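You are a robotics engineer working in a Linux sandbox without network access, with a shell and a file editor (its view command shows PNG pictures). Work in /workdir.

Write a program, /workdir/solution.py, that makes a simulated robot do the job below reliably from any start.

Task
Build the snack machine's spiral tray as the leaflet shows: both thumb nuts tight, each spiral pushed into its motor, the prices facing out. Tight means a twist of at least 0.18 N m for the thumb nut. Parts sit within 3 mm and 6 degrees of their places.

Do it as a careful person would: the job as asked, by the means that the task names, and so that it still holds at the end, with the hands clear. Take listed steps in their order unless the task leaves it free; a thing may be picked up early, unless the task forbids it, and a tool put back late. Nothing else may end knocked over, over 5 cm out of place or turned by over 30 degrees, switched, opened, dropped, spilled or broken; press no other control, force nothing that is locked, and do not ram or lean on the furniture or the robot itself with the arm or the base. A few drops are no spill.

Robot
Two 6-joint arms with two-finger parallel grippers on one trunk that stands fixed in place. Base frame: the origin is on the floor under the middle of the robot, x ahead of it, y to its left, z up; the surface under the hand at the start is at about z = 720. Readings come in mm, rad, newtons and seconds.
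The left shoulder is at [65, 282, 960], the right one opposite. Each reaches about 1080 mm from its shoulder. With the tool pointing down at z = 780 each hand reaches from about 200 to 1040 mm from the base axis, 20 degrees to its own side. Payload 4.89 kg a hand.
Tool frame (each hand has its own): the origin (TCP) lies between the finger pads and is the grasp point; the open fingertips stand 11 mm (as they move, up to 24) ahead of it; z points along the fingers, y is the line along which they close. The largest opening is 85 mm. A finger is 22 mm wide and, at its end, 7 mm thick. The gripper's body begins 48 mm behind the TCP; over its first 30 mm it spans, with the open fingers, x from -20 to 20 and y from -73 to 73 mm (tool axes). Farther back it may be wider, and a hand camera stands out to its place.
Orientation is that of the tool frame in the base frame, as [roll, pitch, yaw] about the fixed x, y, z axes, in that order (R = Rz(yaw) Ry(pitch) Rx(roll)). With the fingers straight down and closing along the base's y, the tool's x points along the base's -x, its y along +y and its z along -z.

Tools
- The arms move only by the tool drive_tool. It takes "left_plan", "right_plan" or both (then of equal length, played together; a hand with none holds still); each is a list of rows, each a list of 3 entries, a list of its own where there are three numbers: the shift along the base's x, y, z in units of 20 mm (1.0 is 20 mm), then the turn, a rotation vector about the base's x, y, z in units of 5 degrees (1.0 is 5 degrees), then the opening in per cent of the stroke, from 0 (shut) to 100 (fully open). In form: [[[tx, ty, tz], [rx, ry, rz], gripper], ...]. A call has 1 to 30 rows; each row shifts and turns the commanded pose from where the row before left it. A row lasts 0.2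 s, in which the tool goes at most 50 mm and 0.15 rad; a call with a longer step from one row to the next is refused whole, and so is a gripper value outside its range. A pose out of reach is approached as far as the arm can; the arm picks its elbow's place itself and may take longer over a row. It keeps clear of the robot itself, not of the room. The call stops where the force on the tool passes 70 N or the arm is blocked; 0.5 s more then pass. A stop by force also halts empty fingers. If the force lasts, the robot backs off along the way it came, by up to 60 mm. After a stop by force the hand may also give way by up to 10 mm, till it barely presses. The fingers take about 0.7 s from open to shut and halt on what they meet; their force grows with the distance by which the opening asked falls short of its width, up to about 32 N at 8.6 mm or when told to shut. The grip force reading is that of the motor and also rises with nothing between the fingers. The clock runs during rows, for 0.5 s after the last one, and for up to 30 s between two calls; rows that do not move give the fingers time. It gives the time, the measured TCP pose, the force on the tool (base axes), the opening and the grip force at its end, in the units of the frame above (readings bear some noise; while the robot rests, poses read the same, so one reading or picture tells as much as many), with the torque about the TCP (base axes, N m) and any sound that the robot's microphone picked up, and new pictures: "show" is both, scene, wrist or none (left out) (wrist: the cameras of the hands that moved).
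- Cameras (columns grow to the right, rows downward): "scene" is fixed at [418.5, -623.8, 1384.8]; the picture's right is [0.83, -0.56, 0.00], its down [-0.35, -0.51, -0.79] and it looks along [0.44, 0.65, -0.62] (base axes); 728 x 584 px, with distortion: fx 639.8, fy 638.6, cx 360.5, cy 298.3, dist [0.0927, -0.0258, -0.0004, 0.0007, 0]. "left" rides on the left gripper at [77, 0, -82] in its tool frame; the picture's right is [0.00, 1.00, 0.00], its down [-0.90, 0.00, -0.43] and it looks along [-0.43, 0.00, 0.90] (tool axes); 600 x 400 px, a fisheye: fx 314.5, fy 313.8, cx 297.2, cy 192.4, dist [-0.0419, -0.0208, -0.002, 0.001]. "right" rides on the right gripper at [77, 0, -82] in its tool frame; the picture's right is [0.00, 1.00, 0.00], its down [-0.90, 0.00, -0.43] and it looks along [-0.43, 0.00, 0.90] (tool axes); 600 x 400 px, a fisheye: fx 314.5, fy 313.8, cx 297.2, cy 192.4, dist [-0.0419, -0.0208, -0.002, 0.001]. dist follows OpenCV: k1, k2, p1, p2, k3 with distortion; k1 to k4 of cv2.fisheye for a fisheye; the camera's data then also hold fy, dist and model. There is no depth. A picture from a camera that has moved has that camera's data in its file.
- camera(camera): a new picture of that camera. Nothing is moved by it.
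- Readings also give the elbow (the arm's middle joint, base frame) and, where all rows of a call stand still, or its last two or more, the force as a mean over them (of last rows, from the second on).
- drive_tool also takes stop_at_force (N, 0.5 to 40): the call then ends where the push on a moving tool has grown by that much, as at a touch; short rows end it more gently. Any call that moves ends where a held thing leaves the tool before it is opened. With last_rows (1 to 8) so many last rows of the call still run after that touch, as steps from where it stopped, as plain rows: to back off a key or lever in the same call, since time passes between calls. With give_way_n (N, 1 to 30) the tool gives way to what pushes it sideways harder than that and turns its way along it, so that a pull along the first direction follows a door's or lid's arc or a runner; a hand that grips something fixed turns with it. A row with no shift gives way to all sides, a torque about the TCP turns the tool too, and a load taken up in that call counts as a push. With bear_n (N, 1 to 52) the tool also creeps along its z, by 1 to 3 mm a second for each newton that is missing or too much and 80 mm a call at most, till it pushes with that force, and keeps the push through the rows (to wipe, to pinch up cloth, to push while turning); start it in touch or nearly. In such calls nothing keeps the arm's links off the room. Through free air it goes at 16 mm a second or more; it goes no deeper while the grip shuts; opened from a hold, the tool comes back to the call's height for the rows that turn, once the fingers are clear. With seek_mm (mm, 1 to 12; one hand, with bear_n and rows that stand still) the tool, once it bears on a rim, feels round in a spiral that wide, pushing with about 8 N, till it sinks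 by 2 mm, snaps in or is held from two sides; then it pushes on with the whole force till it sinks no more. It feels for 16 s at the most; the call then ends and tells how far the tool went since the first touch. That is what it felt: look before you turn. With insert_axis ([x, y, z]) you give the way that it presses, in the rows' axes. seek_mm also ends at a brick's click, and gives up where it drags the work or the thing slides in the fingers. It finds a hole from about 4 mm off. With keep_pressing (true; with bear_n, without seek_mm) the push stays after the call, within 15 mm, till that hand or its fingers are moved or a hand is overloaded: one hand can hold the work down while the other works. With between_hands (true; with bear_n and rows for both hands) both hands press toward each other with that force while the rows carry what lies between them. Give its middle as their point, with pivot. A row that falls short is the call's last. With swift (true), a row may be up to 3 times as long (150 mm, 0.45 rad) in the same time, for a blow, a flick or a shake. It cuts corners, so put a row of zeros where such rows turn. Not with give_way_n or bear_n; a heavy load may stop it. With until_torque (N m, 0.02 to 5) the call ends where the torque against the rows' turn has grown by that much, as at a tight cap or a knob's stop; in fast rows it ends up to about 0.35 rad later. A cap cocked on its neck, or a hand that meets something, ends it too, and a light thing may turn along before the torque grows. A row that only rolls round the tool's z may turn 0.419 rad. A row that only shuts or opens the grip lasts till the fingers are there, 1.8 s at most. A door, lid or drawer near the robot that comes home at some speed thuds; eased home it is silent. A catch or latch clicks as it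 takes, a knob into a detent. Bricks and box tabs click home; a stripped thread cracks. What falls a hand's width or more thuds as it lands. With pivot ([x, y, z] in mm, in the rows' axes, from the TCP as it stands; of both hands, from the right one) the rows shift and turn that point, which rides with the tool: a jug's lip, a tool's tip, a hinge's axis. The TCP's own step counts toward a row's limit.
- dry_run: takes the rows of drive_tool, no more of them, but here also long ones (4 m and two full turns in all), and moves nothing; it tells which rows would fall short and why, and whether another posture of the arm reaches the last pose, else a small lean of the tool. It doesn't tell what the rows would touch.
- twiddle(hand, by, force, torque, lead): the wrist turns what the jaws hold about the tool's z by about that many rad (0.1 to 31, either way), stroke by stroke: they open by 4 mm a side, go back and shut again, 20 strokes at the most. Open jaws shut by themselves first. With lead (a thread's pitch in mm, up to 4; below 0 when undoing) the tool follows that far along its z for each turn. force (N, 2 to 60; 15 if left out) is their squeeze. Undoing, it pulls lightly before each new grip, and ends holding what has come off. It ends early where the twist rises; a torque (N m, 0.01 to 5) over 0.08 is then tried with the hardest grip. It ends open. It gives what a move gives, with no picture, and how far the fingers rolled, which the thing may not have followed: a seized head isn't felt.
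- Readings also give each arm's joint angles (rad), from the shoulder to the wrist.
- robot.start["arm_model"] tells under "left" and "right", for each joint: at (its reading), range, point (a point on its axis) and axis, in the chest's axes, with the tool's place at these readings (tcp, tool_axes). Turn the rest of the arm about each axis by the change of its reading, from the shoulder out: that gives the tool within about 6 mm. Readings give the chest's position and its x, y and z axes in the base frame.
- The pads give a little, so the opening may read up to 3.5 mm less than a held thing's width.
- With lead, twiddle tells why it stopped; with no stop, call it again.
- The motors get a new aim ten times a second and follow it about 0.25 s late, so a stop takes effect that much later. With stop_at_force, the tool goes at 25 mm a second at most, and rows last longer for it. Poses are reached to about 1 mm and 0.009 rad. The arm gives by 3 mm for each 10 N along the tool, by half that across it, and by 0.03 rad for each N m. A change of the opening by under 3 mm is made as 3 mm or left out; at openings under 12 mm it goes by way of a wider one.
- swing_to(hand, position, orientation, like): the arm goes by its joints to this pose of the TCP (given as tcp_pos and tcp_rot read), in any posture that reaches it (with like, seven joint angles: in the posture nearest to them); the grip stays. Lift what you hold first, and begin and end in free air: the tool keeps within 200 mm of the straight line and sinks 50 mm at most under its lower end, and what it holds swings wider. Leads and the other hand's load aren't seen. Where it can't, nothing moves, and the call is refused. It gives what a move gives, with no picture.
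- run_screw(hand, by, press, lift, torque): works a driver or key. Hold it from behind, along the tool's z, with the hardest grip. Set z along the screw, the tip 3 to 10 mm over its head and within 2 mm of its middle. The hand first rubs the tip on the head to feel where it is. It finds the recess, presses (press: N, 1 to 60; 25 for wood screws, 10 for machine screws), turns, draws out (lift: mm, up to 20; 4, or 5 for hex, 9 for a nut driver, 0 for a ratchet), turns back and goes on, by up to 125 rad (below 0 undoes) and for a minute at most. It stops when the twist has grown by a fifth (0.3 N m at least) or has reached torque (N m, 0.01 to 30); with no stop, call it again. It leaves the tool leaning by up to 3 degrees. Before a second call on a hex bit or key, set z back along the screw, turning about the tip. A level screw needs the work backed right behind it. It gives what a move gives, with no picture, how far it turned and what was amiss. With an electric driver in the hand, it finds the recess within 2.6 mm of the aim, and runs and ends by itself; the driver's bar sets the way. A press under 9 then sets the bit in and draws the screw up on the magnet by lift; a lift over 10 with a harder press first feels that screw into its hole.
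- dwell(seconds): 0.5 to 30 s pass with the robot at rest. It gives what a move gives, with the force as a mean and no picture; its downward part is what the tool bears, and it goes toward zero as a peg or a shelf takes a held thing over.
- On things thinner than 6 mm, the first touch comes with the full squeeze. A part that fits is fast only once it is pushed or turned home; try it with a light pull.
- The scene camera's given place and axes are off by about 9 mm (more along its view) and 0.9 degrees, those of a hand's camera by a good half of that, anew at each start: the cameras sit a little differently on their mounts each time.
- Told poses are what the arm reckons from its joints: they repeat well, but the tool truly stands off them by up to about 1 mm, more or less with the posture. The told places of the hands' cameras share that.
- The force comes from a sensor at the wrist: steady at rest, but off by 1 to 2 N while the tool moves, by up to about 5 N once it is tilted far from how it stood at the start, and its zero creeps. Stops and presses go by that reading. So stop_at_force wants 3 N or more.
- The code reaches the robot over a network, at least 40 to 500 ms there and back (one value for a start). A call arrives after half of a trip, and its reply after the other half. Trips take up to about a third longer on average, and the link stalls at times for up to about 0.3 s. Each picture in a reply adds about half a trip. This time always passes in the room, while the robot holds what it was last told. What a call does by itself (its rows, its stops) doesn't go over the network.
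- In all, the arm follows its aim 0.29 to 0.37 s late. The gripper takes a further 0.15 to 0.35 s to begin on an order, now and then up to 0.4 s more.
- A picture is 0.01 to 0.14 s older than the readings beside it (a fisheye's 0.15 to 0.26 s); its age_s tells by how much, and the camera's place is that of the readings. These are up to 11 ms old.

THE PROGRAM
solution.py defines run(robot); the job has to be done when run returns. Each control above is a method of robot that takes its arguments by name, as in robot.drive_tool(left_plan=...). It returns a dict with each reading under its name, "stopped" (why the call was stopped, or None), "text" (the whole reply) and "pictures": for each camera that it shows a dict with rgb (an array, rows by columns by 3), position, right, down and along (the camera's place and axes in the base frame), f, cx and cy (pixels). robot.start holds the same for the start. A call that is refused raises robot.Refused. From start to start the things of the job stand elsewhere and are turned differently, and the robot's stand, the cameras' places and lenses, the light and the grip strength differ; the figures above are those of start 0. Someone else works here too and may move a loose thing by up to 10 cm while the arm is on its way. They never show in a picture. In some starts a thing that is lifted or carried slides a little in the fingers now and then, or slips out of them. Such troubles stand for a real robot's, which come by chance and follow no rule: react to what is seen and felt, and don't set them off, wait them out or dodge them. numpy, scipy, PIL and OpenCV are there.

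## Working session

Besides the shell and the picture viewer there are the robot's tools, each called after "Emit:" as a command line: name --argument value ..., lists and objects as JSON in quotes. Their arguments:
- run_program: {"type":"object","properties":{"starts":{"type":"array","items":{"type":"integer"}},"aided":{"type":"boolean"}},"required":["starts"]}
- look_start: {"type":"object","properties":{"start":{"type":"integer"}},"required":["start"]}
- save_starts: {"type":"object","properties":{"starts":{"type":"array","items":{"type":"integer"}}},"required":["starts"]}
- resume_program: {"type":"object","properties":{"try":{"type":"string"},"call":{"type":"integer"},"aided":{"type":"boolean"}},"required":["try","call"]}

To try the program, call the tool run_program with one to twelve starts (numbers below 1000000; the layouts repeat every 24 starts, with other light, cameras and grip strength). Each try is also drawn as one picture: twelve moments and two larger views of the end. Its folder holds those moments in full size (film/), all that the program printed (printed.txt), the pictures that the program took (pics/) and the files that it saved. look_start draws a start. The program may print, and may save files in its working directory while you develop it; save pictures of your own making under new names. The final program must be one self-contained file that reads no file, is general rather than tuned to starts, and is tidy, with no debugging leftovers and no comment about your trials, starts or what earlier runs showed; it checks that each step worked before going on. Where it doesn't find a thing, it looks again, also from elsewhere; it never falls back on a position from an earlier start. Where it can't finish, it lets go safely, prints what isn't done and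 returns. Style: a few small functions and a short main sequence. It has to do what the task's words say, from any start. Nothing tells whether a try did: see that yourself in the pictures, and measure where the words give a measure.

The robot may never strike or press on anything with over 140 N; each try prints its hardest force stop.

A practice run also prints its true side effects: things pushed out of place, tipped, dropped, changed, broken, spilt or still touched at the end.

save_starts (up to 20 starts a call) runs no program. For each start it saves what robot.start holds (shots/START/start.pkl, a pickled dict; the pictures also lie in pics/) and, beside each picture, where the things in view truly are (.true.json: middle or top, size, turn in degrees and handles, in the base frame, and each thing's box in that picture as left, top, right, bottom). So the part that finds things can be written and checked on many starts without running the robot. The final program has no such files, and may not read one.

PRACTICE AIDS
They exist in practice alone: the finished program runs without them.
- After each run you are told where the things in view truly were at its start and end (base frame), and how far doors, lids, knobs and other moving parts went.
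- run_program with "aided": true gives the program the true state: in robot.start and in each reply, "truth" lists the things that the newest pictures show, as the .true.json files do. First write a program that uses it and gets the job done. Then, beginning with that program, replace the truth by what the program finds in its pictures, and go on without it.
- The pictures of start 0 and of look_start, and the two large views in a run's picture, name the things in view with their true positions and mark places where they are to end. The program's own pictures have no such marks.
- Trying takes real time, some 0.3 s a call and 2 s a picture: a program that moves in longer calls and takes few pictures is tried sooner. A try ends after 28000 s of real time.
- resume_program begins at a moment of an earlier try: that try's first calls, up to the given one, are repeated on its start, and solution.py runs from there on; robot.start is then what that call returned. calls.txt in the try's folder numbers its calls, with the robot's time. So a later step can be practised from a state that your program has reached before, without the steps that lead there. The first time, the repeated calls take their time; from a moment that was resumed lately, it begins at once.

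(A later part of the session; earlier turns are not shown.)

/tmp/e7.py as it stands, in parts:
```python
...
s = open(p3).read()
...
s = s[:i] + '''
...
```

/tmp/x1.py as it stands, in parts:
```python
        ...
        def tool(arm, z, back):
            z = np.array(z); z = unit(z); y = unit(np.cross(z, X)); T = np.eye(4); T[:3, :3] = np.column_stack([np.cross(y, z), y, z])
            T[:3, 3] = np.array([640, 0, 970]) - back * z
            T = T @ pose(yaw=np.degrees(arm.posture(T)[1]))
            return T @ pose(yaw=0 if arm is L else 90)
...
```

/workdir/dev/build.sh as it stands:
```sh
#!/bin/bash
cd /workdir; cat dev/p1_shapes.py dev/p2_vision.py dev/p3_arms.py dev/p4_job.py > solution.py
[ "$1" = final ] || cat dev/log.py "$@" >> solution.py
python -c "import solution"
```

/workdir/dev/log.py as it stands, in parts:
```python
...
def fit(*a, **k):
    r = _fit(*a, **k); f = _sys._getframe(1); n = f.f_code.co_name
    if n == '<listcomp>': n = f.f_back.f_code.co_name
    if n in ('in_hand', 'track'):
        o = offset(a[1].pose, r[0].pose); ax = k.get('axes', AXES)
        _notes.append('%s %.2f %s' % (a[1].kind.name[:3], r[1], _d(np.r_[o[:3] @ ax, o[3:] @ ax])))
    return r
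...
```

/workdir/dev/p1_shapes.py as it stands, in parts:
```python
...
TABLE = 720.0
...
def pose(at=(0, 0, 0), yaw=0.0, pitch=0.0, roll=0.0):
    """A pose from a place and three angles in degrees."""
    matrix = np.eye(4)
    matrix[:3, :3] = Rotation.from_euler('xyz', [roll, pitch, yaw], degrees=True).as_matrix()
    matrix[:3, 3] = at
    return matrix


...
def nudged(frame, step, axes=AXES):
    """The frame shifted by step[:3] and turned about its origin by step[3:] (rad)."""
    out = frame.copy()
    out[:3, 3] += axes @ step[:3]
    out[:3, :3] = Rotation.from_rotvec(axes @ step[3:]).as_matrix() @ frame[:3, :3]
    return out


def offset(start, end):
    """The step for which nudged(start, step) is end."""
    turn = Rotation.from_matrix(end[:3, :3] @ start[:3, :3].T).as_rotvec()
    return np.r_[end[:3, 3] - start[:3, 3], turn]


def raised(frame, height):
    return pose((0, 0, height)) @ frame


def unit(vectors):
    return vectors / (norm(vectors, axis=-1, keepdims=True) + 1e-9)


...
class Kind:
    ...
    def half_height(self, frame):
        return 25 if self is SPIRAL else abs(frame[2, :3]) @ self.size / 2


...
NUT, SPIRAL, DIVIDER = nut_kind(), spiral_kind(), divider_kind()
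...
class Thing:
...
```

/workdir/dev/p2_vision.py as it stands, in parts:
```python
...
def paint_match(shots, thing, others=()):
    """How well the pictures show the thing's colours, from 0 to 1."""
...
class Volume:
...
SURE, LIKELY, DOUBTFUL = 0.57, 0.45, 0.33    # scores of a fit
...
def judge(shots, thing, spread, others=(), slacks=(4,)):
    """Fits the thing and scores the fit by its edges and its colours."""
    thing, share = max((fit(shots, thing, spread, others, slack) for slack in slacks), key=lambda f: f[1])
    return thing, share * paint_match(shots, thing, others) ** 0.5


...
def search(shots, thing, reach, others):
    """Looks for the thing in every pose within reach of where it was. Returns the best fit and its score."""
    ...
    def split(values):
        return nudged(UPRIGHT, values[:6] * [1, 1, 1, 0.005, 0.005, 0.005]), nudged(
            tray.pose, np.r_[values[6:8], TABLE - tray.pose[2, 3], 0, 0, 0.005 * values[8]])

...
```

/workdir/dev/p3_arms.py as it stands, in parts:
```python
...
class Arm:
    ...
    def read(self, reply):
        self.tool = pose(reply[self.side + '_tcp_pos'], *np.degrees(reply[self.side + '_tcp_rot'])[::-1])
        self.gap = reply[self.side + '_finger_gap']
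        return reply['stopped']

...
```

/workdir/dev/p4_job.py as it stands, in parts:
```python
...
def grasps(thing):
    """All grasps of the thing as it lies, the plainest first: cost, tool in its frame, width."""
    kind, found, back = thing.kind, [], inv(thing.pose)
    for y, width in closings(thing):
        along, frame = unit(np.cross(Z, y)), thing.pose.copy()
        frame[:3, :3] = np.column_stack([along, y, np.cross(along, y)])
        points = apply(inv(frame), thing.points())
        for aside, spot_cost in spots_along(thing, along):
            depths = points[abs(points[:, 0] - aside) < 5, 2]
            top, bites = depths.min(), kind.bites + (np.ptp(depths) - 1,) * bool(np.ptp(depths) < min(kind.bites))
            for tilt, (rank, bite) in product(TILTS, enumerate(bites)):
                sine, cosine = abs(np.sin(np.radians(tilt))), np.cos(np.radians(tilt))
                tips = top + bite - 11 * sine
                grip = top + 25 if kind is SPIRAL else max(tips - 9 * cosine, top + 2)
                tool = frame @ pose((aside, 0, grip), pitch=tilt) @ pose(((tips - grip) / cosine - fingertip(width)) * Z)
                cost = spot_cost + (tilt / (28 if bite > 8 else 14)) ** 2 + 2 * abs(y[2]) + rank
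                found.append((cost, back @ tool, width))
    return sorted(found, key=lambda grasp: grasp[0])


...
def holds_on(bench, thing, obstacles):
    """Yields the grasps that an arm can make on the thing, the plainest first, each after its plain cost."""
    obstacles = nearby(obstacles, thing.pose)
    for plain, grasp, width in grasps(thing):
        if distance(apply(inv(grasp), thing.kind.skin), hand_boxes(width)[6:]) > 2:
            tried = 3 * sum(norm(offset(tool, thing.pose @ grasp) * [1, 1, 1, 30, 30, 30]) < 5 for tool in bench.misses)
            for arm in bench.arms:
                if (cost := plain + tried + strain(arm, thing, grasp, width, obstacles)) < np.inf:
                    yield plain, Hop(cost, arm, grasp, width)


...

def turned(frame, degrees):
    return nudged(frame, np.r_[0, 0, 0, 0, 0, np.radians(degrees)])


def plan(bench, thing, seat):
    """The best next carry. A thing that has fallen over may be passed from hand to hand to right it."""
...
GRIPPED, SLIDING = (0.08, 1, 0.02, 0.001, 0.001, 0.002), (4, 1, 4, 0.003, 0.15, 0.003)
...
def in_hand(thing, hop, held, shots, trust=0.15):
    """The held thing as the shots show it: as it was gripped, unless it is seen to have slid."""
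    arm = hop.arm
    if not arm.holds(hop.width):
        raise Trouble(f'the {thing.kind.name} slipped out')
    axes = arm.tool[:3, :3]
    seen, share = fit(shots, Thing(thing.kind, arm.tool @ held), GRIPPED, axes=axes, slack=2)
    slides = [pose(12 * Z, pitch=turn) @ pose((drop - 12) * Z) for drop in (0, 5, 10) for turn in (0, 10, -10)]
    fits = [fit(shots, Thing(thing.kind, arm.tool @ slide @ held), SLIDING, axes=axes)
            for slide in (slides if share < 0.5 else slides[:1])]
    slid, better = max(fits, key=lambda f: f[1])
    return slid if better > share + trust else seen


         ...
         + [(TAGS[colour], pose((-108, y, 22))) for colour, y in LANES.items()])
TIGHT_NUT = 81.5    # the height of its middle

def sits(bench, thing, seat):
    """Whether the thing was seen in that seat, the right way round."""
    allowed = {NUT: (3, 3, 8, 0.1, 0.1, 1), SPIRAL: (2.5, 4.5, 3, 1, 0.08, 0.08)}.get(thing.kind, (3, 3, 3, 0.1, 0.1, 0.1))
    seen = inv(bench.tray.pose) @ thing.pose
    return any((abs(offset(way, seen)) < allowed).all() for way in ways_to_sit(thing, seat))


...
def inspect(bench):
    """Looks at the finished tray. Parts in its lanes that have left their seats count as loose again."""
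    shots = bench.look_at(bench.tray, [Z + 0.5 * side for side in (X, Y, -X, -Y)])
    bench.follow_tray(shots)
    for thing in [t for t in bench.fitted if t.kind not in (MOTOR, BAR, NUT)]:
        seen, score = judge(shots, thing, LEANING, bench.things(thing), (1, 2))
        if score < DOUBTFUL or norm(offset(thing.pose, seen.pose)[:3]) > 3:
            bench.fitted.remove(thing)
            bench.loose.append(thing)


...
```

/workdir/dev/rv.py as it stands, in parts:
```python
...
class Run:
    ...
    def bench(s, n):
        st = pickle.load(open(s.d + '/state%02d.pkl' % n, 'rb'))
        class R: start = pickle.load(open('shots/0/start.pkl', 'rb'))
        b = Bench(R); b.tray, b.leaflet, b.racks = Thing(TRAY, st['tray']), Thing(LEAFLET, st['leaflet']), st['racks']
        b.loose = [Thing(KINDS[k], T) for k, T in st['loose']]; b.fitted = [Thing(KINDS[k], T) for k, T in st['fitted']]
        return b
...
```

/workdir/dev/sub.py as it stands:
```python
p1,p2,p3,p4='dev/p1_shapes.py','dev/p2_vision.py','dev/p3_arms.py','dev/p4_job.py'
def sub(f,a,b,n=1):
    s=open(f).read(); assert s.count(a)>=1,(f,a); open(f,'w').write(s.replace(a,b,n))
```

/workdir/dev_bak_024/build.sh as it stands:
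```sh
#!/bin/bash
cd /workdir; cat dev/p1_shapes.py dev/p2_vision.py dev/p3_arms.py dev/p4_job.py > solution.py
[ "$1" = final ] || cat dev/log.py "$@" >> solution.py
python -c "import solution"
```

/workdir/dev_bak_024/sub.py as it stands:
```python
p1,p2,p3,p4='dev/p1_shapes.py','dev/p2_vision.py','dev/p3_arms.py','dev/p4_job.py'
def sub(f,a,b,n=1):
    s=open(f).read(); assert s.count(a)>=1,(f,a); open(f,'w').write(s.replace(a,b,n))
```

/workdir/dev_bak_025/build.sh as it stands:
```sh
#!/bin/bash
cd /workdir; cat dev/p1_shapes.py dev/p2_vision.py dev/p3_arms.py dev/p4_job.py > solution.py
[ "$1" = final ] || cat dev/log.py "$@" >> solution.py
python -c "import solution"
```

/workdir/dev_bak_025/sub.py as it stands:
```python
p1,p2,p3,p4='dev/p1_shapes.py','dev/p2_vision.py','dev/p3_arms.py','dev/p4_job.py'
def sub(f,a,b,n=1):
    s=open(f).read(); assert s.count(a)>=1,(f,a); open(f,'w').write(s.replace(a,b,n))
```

```bash
cd /workdir && cat > dev/stats.py <<'E'
import sys, glob, re
# per start: troubles and seeks by part
for f in sorted(glob.glob('runs/%s_start*/printed.txt' % sys.argv[1]), key=lambda f: int(f.split('start')[1].split('/')[0])):
    part, out, t, w = '', [], 0, ''
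    for l in open(f):
        m = re.match(r' *(\d+) c\d+ p(\d+) (.*)', l)
        if m: t, p, x = int(m[1]), m[2], m[3]
        if '=== install' in l: part = l.split('install ')[1].split(' [')[0].replace(' tag', '')[:6]
        elif m and x.startswith('plan'): w = ''.join(re.findall(r' (w\d+)', x))
        elif m and x.startswith('seek'): out.append('seek:%s%s@%s' % (part, w, p))
        elif m and x.startswith('shove'): out.append('SHOVE:%s@%s' % (part, p))
        elif m and 'INJECTED' in x: out.append('INJ:%s' % part); skip = True
        elif m and 'crack' in x: out.append('CRACK')
        elif l.startswith('Trouble') and '(the held thing' not in l: out.append('T[%s:%s@%s]' % (part, 'SLIP' if 'held thing left' in l else ' '.join(l[9:-2].split()[-3:]), p))
        elif l.startswith(('Not ', 'The tray is', 'Traceback')): out.append(l[:17].strip())
    print(f.split('/')[1], t, *out)
E
python dev/stats.py 025; python dev/stats.py 022;  python dev/stats.py 021
```

```text
025_start5 3265 T[bar:of the fingers@22] T[motor:SLIP@72] seek:motorw46w28@98 INJ:bar T[purple:to its place@203] T[purple:the purple tag@219] T[purple:the purple tag@237] T[purple:the purple tag@255] T[purple:the purple tag@273] seek:purplew52w5@295 seek:purplew52w5@296 seek:purplew52w5@304 seek:purplew52w5@305 seek:purplew52w5@306 seek:purplew52w5@316 INJ:orange seek:purplew5@365 seek:purplew5@366 seek:purplew5@367 The tray is built
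025_start6 886 INJ:bar T[bar:has been moved@40] T[bar:has been moved@58] T[bar:has been moved@76] T[bar:has been moved@94] T[bar:has been moved@112] T[bar:has been moved@130] Not done: the sam
025_start8 2163 INJ:bar INJ:bar seek:nutw28@122 INJ:spiral INJ:divide The tray is built
025_start9 2553 INJ:motor INJ:motor seek:nutw28@127 INJ:spiral INJ:spiral T[spiral:has been moved@175] seek:bluew5@244 seek:purplew5@251 seek:orangew52@258 The tray is built
025_start12 3198 INJ:bar INJ:motor INJ:motor T[spiral:SLIP@172] T[divide:SLIP@211] INJ:divide INJ:divide INJ:green The tray is built
025_start15 2004 INJ:motor seek:nutw28@88 INJ:nut The tray is built
025_start17 1944 INJ:bar INJ:nut The tray is built
025_start18 2271 seek:dividew4@116 INJ:orange T[green:out of reach@180] T[green:out of reach@197] T[green:out of reach@214] T[green:out of reach@231] T[green:out of reach@248] T[green:out of reach@265] T[green:out of reach@282] Not done: the sam
025_start20 2048 seek:motorw28@40 seek:nutw28@84 INJ:spiral INJ:blue The tray is built
025_start21 1778 T[nut:has been moved@80] seek:dividew4@151 The tray is built
025_start23 2274 T[bar:not go in@27] seek:motorw28@70 INJ:motor T[spiral:out of reach@149] T[spiral:out of reach@166] T[spiral:out of reach@183] T[spiral:out of reach@200] T[spiral:out of reach@217] T[spiral:out of reach@234] T[spiral:out of reach@251] Not done: the sam
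025_start31 2776 T[bar:missed the bar@22] INJ:bar INJ:bar T[bar:SLIP@88] T[motor:SLIP@137] The tray is built
022_start9 2004 seek:nutw28@73 seek:nutw28@82 seek:dividew4@124 seek:dividew4@125 T[divide:of the fingers@130] seek:dividew4@150 seek:dividew4@157 Not done: parts k
022_start26 1864 seek:dividew4@119 seek:dividew4@126 seek:dividew4@131 The tray is built
022_start27 1778 T[bar:of the fingers@22] seek:dividew4@142 The tray is built
022_start29 1833 T[motor:SLIP@33] T[motor:SLIP@51] seek:motorw28@71 T[spiral:to its place@142] T[spiral:to its place@159] T[spiral:to its place@176] T[spiral:to its place@193] T[spiral:to its place@210] T[spiral:to its place@227] T[spiral:to its place@244] Not done: the sam
022_start31 1963 T[spiral:SLIP@103] T[spiral:to its place@127] T[spiral:to its place@144] T[spiral:to its place@161] T[spiral:to its place@178] T[spiral:to its place@195] T[spiral:to its place@212] T[spiral:to its place@229] Not done: the sam
022_start32 1668 seek:motorw28@40 seek:dividew4@119 seek:bluew5@140 The tray is built
022_start35 1747 T[spiral:to its place@104] T[spiral:to its place@121] T[spiral:to its place@138] T[spiral:to its place@155] T[spiral:to its place@172] T[spiral:to its place@189] T[spiral:to its place@206] Not done: the sam
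022_start38 1968 T[spiral:SLIP@98] T[spiral:SLIP@128] T[blue:SLIP@174] T[blue:to its place@189] T[blue:to its place@204] T[blue:to its place@219] T[blue:to its place@234] T[blue:to its place@249] T[blue:to its place@264] Not done: the sam
021_start1 2057 seek:dividew4@114 T[orange:where it was@146] T[orange:to its place@161] T[orange:to its place@176] T[orange:to its place@191] T[orange:to its place@206] T[orange:to its place@221] T[orange:to its place@236] Not done: the sam
021_start4 2047 T[spiral:not go in@125] seek:purplew52@180 T[orange:where it was@184] T[orange:to its place@199] T[orange:to its place@214] T[orange:to its place@229] T[orange:to its place@244] T[orange:to its place@259] T[orange:to its place@274] Not done: the sam
021_start9 2026 T[spiral:has been moved@94] T[spiral:where it was@127] T[spiral:where it was@144] T[spiral:where it was@161] T[spiral:where it was@178] T[spiral:where it was@195] T[spiral:where it was@212] T[spiral:where it was@229] Not done: the sam
021_start10 1907 T[bar:where it was@58] seek:dividew4@131 seek:dividew4@145 T[orange:where it was@168] T[orange:to its place@183] T[orange:to its place@198] T[orange:to its place@213] T[orange:to its place@228] T[orange:to its place@243] T[orange:to its place@258] Not done: the sam
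021_start13 2062 T[spiral:not go in@94] seek:dividew4@161 T[blue:where it was@170] The tray is built
021_start19 3186 T[motor:SLIP@38] seek:nutw28@95 T[spiral:SLIP@114] T[spiral:not go in@137] T[spiral:not go in@160] T[spiral:spiral slipped out@179] T[spiral:where it was@211] seek:dividew4@243 seek:dividew4@250 T[blue:where it was@266] T[blue:where it was@283] T[blue:where it was@300] T[blue:where it was@317] T[blue:where it was@334] T[blue:where it was@351] T[blue:where it was@368] Not done: the sam
```

```bash
cd /workdir && for s in 025_start12 025_start31 025_start5 022_start38 022_start29; do echo "-- $s"; grep -E " sight " runs/$s/printed.txt | python -c "
import sys,re
for l in sys.stdin:
    m=re.findall(r'(\w+) (\d\.\d\d) \[([^\]]*)\]',l); m=[x for x in m if x[0]!='tra']
    g=float(m[0][1]); b=max(m[1:],key=lambda x:float(x[1]))
    v=[float(x) for x in b[2].split()]
    if float(b[1])>g+0.12 and (abs(v[0])>2 or abs(v[2])>2 or abs(v[4])>3): print(l.split()[2],m[0][0],g,b[1],v[0],v[2],v[4],end=' | ')
print()"; done
```

```text
-- 025_start12
p72 mot 0.43 0.72 0.9 0.8 -3.4 | p73 mot 0.41 0.73 3.0 -9.5 6.6 | p104 mot 0.54 0.71 -0.4 -1.1 -3.5 | 
-- 025_start31
p125 mot 0.53 0.73 2.5 -1.5 -1.0 | p131 mot 0.43 0.74 7.0 -10.0 6.9 | p132 mot 0.46 0.77 7.0 -10.5 6.8 | p249 div 0.49 0.68 -1.9 4.9 -4.1 | p256 div 0.41 0.61 1.9 7.2 -1.2 | 
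-- 025_start5
p42 bar 0.59 0.80 0.8 -2.6 -0.7 | p66 mot 0.41 0.67 -0.5 7.6 3.1 | p67 mot 0.47 0.73 4.5 -0.8 11.2 | p295 pur 0.35 0.59 7.6 -6.3 4.3 | p296 pur 0.43 0.60 4.4 -7.7 -4.7 | p297 pur 0.46 0.60 6.8 -5.9 1.0 | p304 pur 0.36 0.58 6.4 -8.2 5.6 | p306 pur 0.28 0.51 7.8 -7.5 8.2 | p316 pur 0.37 0.57 2.3 2.5 10.4 | p364 pur 0.44 0.59 -5.0 3.8 -5.8 | p365 pur 0.42 0.55 2.6 -3.4 0.7 | 
-- 022_start38
p68 nut 0.3 0.74 -0.2 -2.8 2.2 | p77 nut 0.33 0.69 0.2 -2.2 2.0 | 
-- 022_start29
p70 mot 0.48 0.70 -1.5 2.5 1.3 | p71 mot 0.46 0.70 -1.5 3.1 1.4 | 
```

```bash
cd /workdir && python - <<'E'
import glob,re,numpy as np,collections
np.set_printoptions(precision=1,suppress=True,linewidth=200)
D=collections.defaultdict(list)
for f in glob.glob('runs/02[25]_start*/printed.txt'):
    L=open(f).read().split('\n')
    for i,l in enumerate(L):
        if ' examine ' in l and i+1<len(L) and ('=== install' in L[i+1] or 'above' in L[i+2]):
            m=re.search(r'examine \((\w+ ?\w*)\[.*, (\d\.\d\d)\) moved \[([^\]]*)\]',l)
            if m and 'plan' not in L[i+1] and 'plan' not in L[i+2]: D['tag' if 'tag' in m[1] else m[1]].append([float(m[2])*10]+[abs(float(x)) for x in m[3].split()]+[f[5:16]+l.split()[2]])
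for k,v in D.items():
    a=np.array([x[:7] for x in v]); a[:,4:]=np.minimum(a[:,4:],abs(180-a[:,4:]))
    print(k,len(a),'score min',np.sort(a[:,0])[:4],'p90',np.percentile(a[:,1:],90,axis=0),'max',a[:,1:].max(0))
    if k not in('spiral','nut'):
      for x,r in zip(v,a):
        if r[1:4].max()>1.8 or r[4:].max()>3: print('    ',x[7],r)
E
```

```text
motor 76 score min [5.3 5.5 5.5 5.5] p90 [0.6 0.6 1.  0.  0.1 0.8] max [1.8 0.7 1.6 0.  0.1 1.1]
bar 19 score min [5.3 5.5 5.6 6. ] p90 [1.3 0.6 0.9 0.1 0.1 0.3] max [2.1 1.  1.2 0.1 0.1 0.3]
     025_start15p83 [6.6 2.1 0.5 1.1 0.  0.  0.1]
nut 38 score min [5.2 5.5 5.6 5.7] p90 [0.6 0.3 6.2 1.8 1.3 0.1] max [ 0.8  0.8  6.7 60.1 45.9  0.5]
spiral 72 score min [4.9 5.  5.  5.1] p90 [1.  2.1 0.9 7.  0.7 1.2] max [1.7 3.2 1.6 8.6 1.4 2. ]
divider 47 score min [4.1 4.1 4.1 6.8] p90 [0.8 0.5 0.6 0.  0.  0.3] max [1.9 1.9 1.4 0.  0.1 1.3]
     022_start9/p152 [6.9 0.6 1.9 0.2 0.  0.  0.1]
     022_start9/p212 [4.1 1.9 1.2 0.5 0.  0.  1.3]
tag 57 score min [4.6 4.6 5.  5.2] p90 [0.6 0.7 0.7 0.  0.  0.4] max [1.5 0.8 3.  5.6 0.6 4.8]
     025_start5/p318 [4.6 1.5 0.7 2.8 5.3 0.6 4.8]
     025_start5/p356 [4.6 1.5 0.7 3.  5.6 0.2 4.2]
```

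```bash
cd /workdir && python - <<'E'
exec(open('dev/sub.py').read())
sub(p4,"cost = spot_cost + (tilt / (28 if bite > 8 else 14)) ** 2 + 2 * abs(y[2]) + rank","cost = spot_cost + (tilt / (28 if bite > 8 else 14)) ** 2 + 2 * abs(y[2]) + rank + 1.5 * (width == 5)")
sub(p4,"""    axes = arm.tool[:3, :3]
    seen, share = fit(shots, Thing(thing.kind, arm.tool @ held), GRIPPED, axes=axes, slack=2)
    slides = [pose(12 * Z, pitch=turn) @ pose((drop - 12) * Z) for drop in (0, 5, 10) for turn in (0, 10, -10)]
    fits = [fit(shots, Thing(thing.kind, arm.tool @ slide @ held), SLIDING, axes=axes)
            for slide in (slides if share < 0.5 else slides[:1])]
    slid, better = max(fits, key=lambda f: f[1])
""","""    axes = arm.tool[:3, :3]
    seen, share = fit(shots, Thing(thing.kind, arm.tool @ held), GRIPPED, axes=axes, slack=2)
    slides = [pose(12 * Z, pitch=turn) @ pose((drop - 12) * Z) for drop in (0, 5, 10) for turn in (0, 10, -10)]
    fits = [fit(shots, Thing(thing.kind, arm.tool @ slide @ held), SLIDING, axes=axes, slack=slack)
            for slide in (slides if share < 0.5 else slides[:1]) for slack in (1, 3)]
    slid, better = max(fits, key=lambda f: f[1] - 0.006 * apart(seen.pose, f[0].pose))
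""")
sub(p4,"tried = 3 * sum(norm(offset(tool, thing.pose @ grasp) * [1, 1, 1, 30, 30, 30]) < 5 for tool in bench.misses)","tried = 3 * sum(apart(tool, thing.pose @ grasp) < 5 for tool in bench.misses)")
sub(p1,"""def raised(frame, height):""","""def apart(start, end):
    \"\"\"How far two poses are apart, with two degrees counted as about a millimetre.\"\"\"
    return norm(offset(start, end) * [1, 1, 1, 30, 30, 30])


def raised(frame, height):""")
sub(p4,"""def turned(frame, degrees):
    return nudged(frame, np.r_[0, 0, 0, 0, 0, np.radians(degrees)])


""","")
sub(p1,"""def unit(vectors):""","""def turned(frame, degrees):
    return nudged(frame, np.r_[0, 0, 0, 0, 0, np.radians(degrees)])


def unit(vectors):""")
sub(p4,"""    allowed = {NUT: (3, 3, 8, 0.1, 0.1, 1), SPIRAL: (2.5, 4.5, 3, 1, 0.08, 0.08)}.get(thing.kind, (3, 3, 3, 0.1, 0.1, 0.1))
""","""    allowed = PLAY.get(thing.kind, (2.6, 2.6, 2.2, 0.06, 0.06, 0.06))
""")
sub(p4,"""TIGHT_NUT = 81.5""","""PLAY = {NUT: (3, 3, 8, 0.1, 0.1, 1), SPIRAL: (2.5, 4.5, 3, 1, 0.08, 0.08)}    # how far off a seat they may seem
TIGHT_NUT = 81.5""")
sub(p4,"""        if score < DOUBTFUL or norm(offset(thing.pose, seen.pose)[:3]) > 3:
            bench.fitted.remove(thing)
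""","""        if score < DOUBTFUL or norm(offset(thing.pose, seen.pose)[:3]) > 3:
            thing.pose = seen.pose if score > LIKELY else thing.pose
            bench.fitted.remove(thing)
""")
sub(p2,"""    return thing, share * paint_match(shots, thing, others) ** 0.5
""","""    sunk = (TABLE + thing.kind.half_height(thing.pose) - thing.pose[2, 3]) * bool(thing.kind.bites)
    return thing, share * paint_match(shots, thing, others) ** 0.5 * np.interp(sunk, (4, 12), (1, 0))
""")
E
dev/build.sh; grep -n "apart" dev/*.py | head
```

```text
dev/p1_shapes.py:51:def apart(start, end):
dev/p1_shapes.py:52:    """How far two poses are apart, with two degrees counted as about a millimetre."""
dev/p4_job.py:88:            tried = 3 * sum(apart(tool, thing.pose @ grasp) < 5 for tool in bench.misses)
dev/p4_job.py:249:    slid, better = max(fits, key=lambda f: f[1] - 0.006 * apart(seen.pose, f[0].pose))
```

Emit:
run_program --starts '[40,47,50,28,33,42,46,37,43,62]'

```text
start 40: the program ran to its end; ended at 1785 s after 717 calls; force stops 0; side effects: none; picture: runs/026_start40/film.png
truly, at the start (base frame, mm): spiral tray middle [838.0, 226.0, 763.0], turned -99.0 degrees; spiral motor middle [865.0, -199.0, 748.0], turned -45.0 degrees; spiral motor middle [748.0, -240.0, 748.0], turned 178.0 degrees; spiral motor middle [1051.0, -42.0, 748.0], turned -57.0 degrees; spiral motor middle [959.0, -210.0, 748.0], turned 135.0 degrees; clamp bar middle [632.0, 211.0, 726.0], turned -86.0 degrees; wire spiral middle [662.0, 574.0, 750.0], turned 171.0 degrees; wire spiral middle [741.0, 561.0, 750.0], turned 171.0 degrees; wire spiral middle [820.0, 548.0, 750.0], turned 171.0 degrees; wire spiral middle [899.0, 535.0, 750.0], turned 171.0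 degrees; lane divider middle [624.0, -56.0, 754.0], turned -5.0 degrees; lane divider middle [659.0, -60.0, 754.0], turned -5.0 degrees; lane divider middle [694.0, -63.0, 754.0], turned -5.0 degrees; blue price tag middle [886.0, -8.0, 744.0], turned -95.0 degrees; purple price tag middle [919.0, -101.0, 744.0], turned -95.0 degrees; orange price tag middle [879.0, -98.0, 744.0], turned -95.0 degrees
truly, at the end (base frame, mm): spiral tray middle [716.0, 228.0, 763.0], turned -99.0 degrees; spiral motor middle [815.0, 251.0, 754.0], turned -99.0 degrees; spiral motor middle [793.0, 103.0, 754.0], turned -99.0 degrees; spiral motor middle [826.0, 326.0, 754.0], turned -99.0 degrees; spiral motor middle [804.0, 178.0, 754.0], turned -98.0 degrees; clamp bar middle [810.0, 214.0, 788.0], turned 82.0 degrees; wire spiral middle [718.0, 191.0, 750.0], turned -98.0 degrees; wire spiral middle [741.0, 339.0, 750.0], turned -98.0 degrees; wire spiral middle [730.0, 263.0, 750.0], turned -98.0 degrees; wire spiral middle [708.0, 116.0, 750.0], turned -98.0 degrees; lane divider middle [692.0, 156.0, 752.0], turned 81.0 degrees; lane divider middle [704.0, 230.0, 752.0], turned 82.0 degrees; lane divider middle [715.0, 304.0, 752.0], turned 81.0 degrees; blue price tag middle [625.0, 356.0, 742.0], turned -98.0 degrees; purple price tag middle [614.0, 281.0, 742.0], turned -98.0 degrees; orange price tag middle [603.0, 207.0, 742.0], turned -99.0 degrees
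en tag[926.1 -10.7 742.5] y-4.8 up1.00, 0.71) moved [ 0.2 -0.1 -0.5 -0.  -0.  -0.5]
1690 c678 p176 plan hop 2.8 right w52 goal[-108.  -112.5   22. ] y0 tilt 15 at [-3.   0.  22.6] 
1700 c681 p177 green tag above 0.60 [-0.3  0.3 -0.  -0.  -0.   0.3]
1707 c686 p177 settle [922.8 -10.1 787.1] err [-0.4 -0.1 -0.3  0.1  0.1 -0. ] 
1709 c687 p177 feel [  0.    0.  -21.7] left 0.6 F [0.7 0.1 0.5] M [3. 9. 4.] gap 61.2 
1711 c689 p177 jaws gap 52.0 F [ 0.  -0.2  0.5] 
1717 c692 p178 sight gre 0.61 [-0.3  0.7 -0.   0.   0.  -0. ]; gre 0.70 [-0.3  0.7 -0.6 -0.   0.   0. ]; ..7..; tra 0.53 [-0.   0.  -0.3  0.  -0.2 -0. ]; tra 0.57 [-1.4 -0.   0.6 -0.   0.   0. ]; tra 0.57 [-1.  -0.2  0.5 -0.  -0.  -0.1]; tra 0.57 [-0.6 -1.7  0.6 -0.  -0.  -0.2] 
1721 c694 p179 sight gre 0.61 [-0.3  0.4 -0.   0.   0.  -0. ]; gre 0.73 [ 0.1  0.5 -1.1 -0.   0.3  0. ]; gre 0.71 [ 0.   0.5 -1.1 -0.   0.6  0. ]; tra 0.46 [-0.   0.  -0.4  0.  -0.1 -0. ]; tra 0.60 [-1.4 -0.1  0.7 -0.   0.  -0.1]; tra 0.60 [-1.4 -0.1  0.7 -0.   0.  -0.1] 
1727 c699 p179 settle [587.9 133.9 786.1] err [-0.4  0.4  0.2  0.2  0.   0.1] 
1731 c700 p179 feel [ -0.   -0.  -26.2] left 3.8 F [2.1 0.9 6.1] M [ -3. -13.   5.] gap 52.0 
1746 c706 p181 tray tra 0.46 [ 0.   0.  -0.4  0.1 -0.1 -0. ]; tra 0.51 [ 0.5  0.3 -0.6  0.1 -0.1 -0.1]; tra 0.43 [ 0.1  0.5 -0.8  0.1 -0.1  0. ]; tra 0.49 [-0.2 -1.3 -0.6  0.1 -0.1 -0.3] tray[714.8 229.5 719.4] y-8.5 up1.00
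1746 c706 p181 examine (green tag[591.  134.5 741.1] y-8.7 up1.00, 0.54) moved [-0.3  0.2  0.   0.   0.  -0.2]
1774 c715 p185 tray tra 0.51 [ 0.  -0.  -0.1 -0.1 -0.   0. ]; tra 0.52 [ 0.  -0.1 -0.1 -0.1 -0.   0.1]; tra 0.45 [-0.4 -0.  -0.1 -0.  -0.1  0.1]; tra 0.52 [-0.2 -1.6 -0.1 -0.1 -0.  -0.2] tray[714.8 229.4 719.9] y-8.5 up1.00
1774 c715 p185 spiral above 0.53 [ 0.4 -0.3 -0.6  0.7 -0.7  0.1]
1774 c715 p185 spiral above 0.50 [-0.5 -0.5  0.2 -2.8  0.3  0.3]
1774 c715 p185 spiral above 0.49 [-0.6 -0.4  0.3 -3.5  0.3  0. ]
1774 c715 p185 spiral above 0.51 [-0.4 -0.2 -0.2 -1.4 -0.5 -0.4]
1774 c715 p185 divider above 0.65 [ 0.7  0.3  0.2  1.6 -0.3 -0.4]
1774 c715 p185 divider above 0.69 [ 0.8 -0.  -0.6  0.3  0.  -0.2]
1774 c715 p185 divider above 0.68 [-0.3 -0.7 -0.7 -0.7  0.1 -0.2]
1774 c715 p185 blue tag above 0.59 [-0.4  0.4 -1.  -0.5  2.   0.9]
1774 c715 p185 purple tag above 0.62 [-0.8  0.2 -1.3  0.9  1.7 -0.2]
1774 c715 p185 orange tag above 0.45 [-1.5 -0.5 -0.   0.7  5.2 -1. ]
1774 c715 p185 green tag above 0.51 [-0.8 -0.  -0.3 -0.9  0.6 -0.1]
The tray is built.

start 47: the program ran to its end; ended at 1796 s after 708 calls; force stops 0; side effects: none; picture: runs/026_start47/film.png
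truly, at the start (base frame, mm): spiral tray middle [786.0, 158.0, 763.0], turned -95.0 degrees; spiral motor middle [767.0, -201.0, 748.0], turned -37.0 degrees; spiral motor middle [926.0, -261.0, 748.0], turned 116.0 degrees; spiral motor middle [764.0, -77.0, 748.0], turned 162.0 degrees; spiral motor middle [833.0, -73.0, 748.0], turned -99.0 degrees; clamp bar middle [604.0, 143.0, 726.0], turned 91.0 degrees; wire spiral middle [649.0, 486.0, 750.0], turned 179.0 degrees; wire spiral middle [729.0, 485.0, 750.0], turned 179.0 degrees; wire spiral middle [809.0, 484.0, 750.0], turned 179.0 degrees; wire spiral middle [1054.0, 519.0, 744.0], turned 161.0 degrees; lane divider middle [615.0, -107.0, 754.0], turned -1.0 degrees; lane divider middle [650.0, -107.0, 754.0], turned -1.0 degrees; lane divider middle [685.0, -108.0, 754.0], turned -1.0 degrees; blue price tag middle [895.0, -76.0, 744.0], turned -92.0 degrees; purple price tag middle [931.0, -167.0, 744.0], turned -92.0 degrees; orange price tag middle [891.0, -165.0, 744.0], turned -92.0 degrees
truly, at the end (base frame, mm): spiral tray middle [706.0, 159.0, 763.0], turned -95.0 degrees; spiral motor middle [797.0, 114.0, 754.0], turned -94.0 degrees; spiral motor middle [791.0, 40.0, 754.0], turned -95.0 degrees; spiral motor middle [803.0, 189.0, 754.0], turned -94.0 degrees; spiral motor middle [809.0, 264.0, 754.0], turned -94.0 degrees; clamp bar middle [801.0, 152.0, 788.0], turned 85.0 degrees; wire spiral middle [716.0, 195.0, 750.0], turned -95.0 degrees; wire spiral middle [722.0, 270.0, 751.0], turned -94.0 degrees; wire spiral middle [710.0, 121.0, 750.0], turned -94.0 degrees; wire spiral middle [705.0, 46.0, 751.0], turned -95.0 degrees; lane divider middle [688.0, 86.0, 752.0], turned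 86.0 degrees; lane divider middle [694.0, 160.0, 752.0], turned 86.0 degrees; lane divider middle [699.0, 235.0, 752.0], turned 86.0 degrees; blue price tag middle [606.0, 280.0, 742.0], turned -95.0 degrees; purple price tag middle [600.0, 205.0, 742.0], turned -94.0 degrees; orange price tag middle [594.0, 131.0, 742.0], turned -94.0 degrees
mine (green tag[934.5 -76.4 743. ] y-2.6 up1.00, 0.72) moved [ 0.1  0.4 -0.3 -0.  -0.   0.3]
1711 c674 p173 plan hop 2.1 right w52 goal[-108.  -112.5   22. ] y0 tilt 15 at [-3.   0.  22.6] 
1715 c676 p174 green tag above 0.73 [ 0.5  0.3 -0.  -0.   0.   0.1]
1722 c681 p174 settle [932.  -76.  787.6] err [ 0.3  0.4  0.1 -0.  -0.4 -0. ] 
1724 c682 p174 feel [ -0.   -0.  -22.1] left -0.2 F [0.2 0.5 0.4] M [-6.  3.  3.] gap 61.2 
1727 c684 p174 jaws gap 51.9 F [0.3 0.6 0.5] 
1733 c687 p175 sight gre 0.71 [-0.3  1.3 -0.  -0.   0.   0. ]; gre 0.79 [-0.5  1.3 -0.2 -0.  -0.7  0. ]; gre 0.78 [-0.5  1.3 -0.1 -0.  -0.6  0. ]; tra 0.63 [-0.   0.   0.2 -0.   0.   0. ]; tra 0.67 [-0.2  0.5  0.2 -0.   0.   0.1]; tra 0.59 [-0.1  0.5  0.3 -0.   0.   0.1] 
1735 c689 p176 sight gre 0.73 [-0.1  1.3 -0.   0.   0.   0. ]; gre 0.74 [-0.2  1.3 -0.   0.   0.4 -0. ]; gre 0.74 [-0.2  1.3  0.   0.   0.2 -0. ]; tra 0.62 [-0.  -0.   0.4  0.   0.  -0. ]; tra 0.63 [ 0.  -0.3  0.4 -0.   0.  -0.2]; tra 0.63 [-0.  -0.3  0.4 -0.   0.  -0.2] 
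1737 c690 p176 settle [585.5  55.6 784.9] err [ 0.2  0.1  0.  -0.   0.1  0.2] 
1741 c691 p176 feel [ -0.  -0. -26.] left 4.7 F [0.5 0.8 0.3] M [-10.   3.   1.] gap 51.9 
1756 c697 p178 tray tra 0.54 [ 0.  -0.  -0.   0.1 -0.1 -0. ]; tra 0.57 [ 0.1 -0.5  0.1  0.1 -0.1 -0.1]; tra 0.43 [-2.1 -0.8  0.4  0.1 -0.  -0.4]; tra 0.56 [-0.8 -2.2  0.1  0.1 -0.1 -0.8] tray[705.3 159.8 720.1] y-4.6 up1.00
1756 c697 p178 examine (green tag[588.3  56.6 741.3] y-4.2 up1.00, 0.59) moved [-0.2  0.2 -0.3  0.  -0.   0.5]
1785 c706 p182 tray tra 0.51 [ 0.   0.  -0.1  0.1 -0.  -0. ]; tra 0.52 [ 0.3  0.2 -0.2  0.1  0.  -0. ]; tra 0.43 [-2.   0.5 -0.6  0.1 -0.   0.1]; tra 0.53 [-0.6 -2.  -0.1  0.1 -0.1 -0.8] tray[705.6 160.  719.8] y-4.7 up1.00
1785 c706 p182 spiral above 0.57 [-0.9 -0.1  0.6 -7.2  0.1 -1. ]
1785 c706 p182 spiral above 0.55 [-0.2  0.5  0.6  2.4 -0.3 -0.3]
1785 c706 p182 spiral above 0.56 [-0.5  0.2  0.2  0.3 -0.5  0.3]
1785 c706 p182 spiral above 0.58 [-0.3 -0.3  0.8  3.2 -0.1 -0.1]
1785 c706 p182 divider above 0.72 [-0.9 -0.1 -0.2  0.   0.1  0. ]
1785 c706 p182 divider above 0.75 [ 0.3  0.5 -0.6  1.1 -0.2  0.4]
1785 c706 p182 divider above 0.73 [ 0.2  0.1 -0.6  0.1 -0.2  0.3]
1785 c706 p182 blue tag above 0.62 [-1.5 -0.  -0.7 -0.3  3.6  0.1]
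1785 c706 p182 purple tag above 0.58 [-1.4  0.2 -0.8  0.7  3.   0.4]
1785 c706 p182 orange tag above 0.48 [-0.6 -0.3 -0.3 -0.5  0.  -0.1]
1785 c706 p182 green tag above 0.54 [-0.6 -0.1 -0.6 -0.5  0.1  0.3]
The tray is built.

start 50: the program ran to its end; ended at 1724 s after 747 calls; force stops 0; side effects: none; picture: runs/026_start50/film.png
truly, at the start (base frame, mm): spiral tray middle [831.0, 120.0, 763.0], turned -97.0 degrees; spiral motor middle [805.0, -101.0, 748.0], turned 78.0 degrees; spiral motor middle [938.0, -305.0, 748.0], turned 137.0 degrees; spiral motor middle [844.0, -325.0, 748.0], turned -98.0 degrees; spiral motor middle [1065.0, -158.0, 748.0], turned 133.0 degrees; clamp bar middle [651.0, 88.0, 726.0], turned -86.0 degrees; wire spiral middle [685.0, 435.0, 750.0], turned -160.0 degrees; wire spiral middle [760.0, 462.0, 750.0], turned -160.0 degrees; wire spiral middle [836.0, 490.0, 750.0], turned -160.0 degrees; wire spiral middle [911.0, 517.0, 750.0], turned -160.0 degrees; lane divider middle [636.0, -169.0, 754.0], turned -15.0 degrees; lane divider middle [670.0, -178.0, 754.0], turned -15.0 degrees; lane divider middle [704.0, -187.0, 754.0], turned -15.0 degrees; blue price tag middle [892.0, -100.0, 744.0], turned -106.0 degrees; purple price tag middle [906.0, -197.0, 744.0], turned -106.0 degrees; orange price tag middle [867.0, -187.0, 744.0], turned -106.0 degrees
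truly, at the end (base frame, mm): spiral tray middle [711.0, 123.0, 763.0], turned -96.0 degrees; spiral motor middle [818.0, 225.0, 754.0], turned -96.0 degrees; spiral motor middle [793.0, 1.0, 754.0], turned -96.0 degrees; spiral motor middle [801.0, 75.0, 754.0], turned -96.0 degrees; spiral motor middle [810.0, 150.0, 754.0], turned -96.0 degrees; clamp bar middle [806.0, 112.0, 788.0], turned -96.0 degrees; wire spiral middle [731.0, 232.0, 751.0], turned -95.0 degrees; wire spiral middle [723.0, 159.0, 750.0], turned -96.0 degrees; wire spiral middle [715.0, 83.0, 751.0], turned -96.0 degrees; wire spiral middle [707.0, 9.0, 750.0], turned -95.0 degrees; lane divider middle [706.0, 198.0, 752.0], turned 84.0 degrees; lane divider middle [698.0, 124.0, 752.0], turned 84.0 degrees; lane divider middle [690.0, 50.0, 752.0], turned 84.0 degrees; blue price tag middle [615.0, 246.0, 742.0], turned -96.0 degrees; purple price tag middle [607.0, 172.0, 742.0], turned -96.0 degrees; orange price tag middle [599.0, 98.0, 742.0], turned -96.0 degrees
   22. ]
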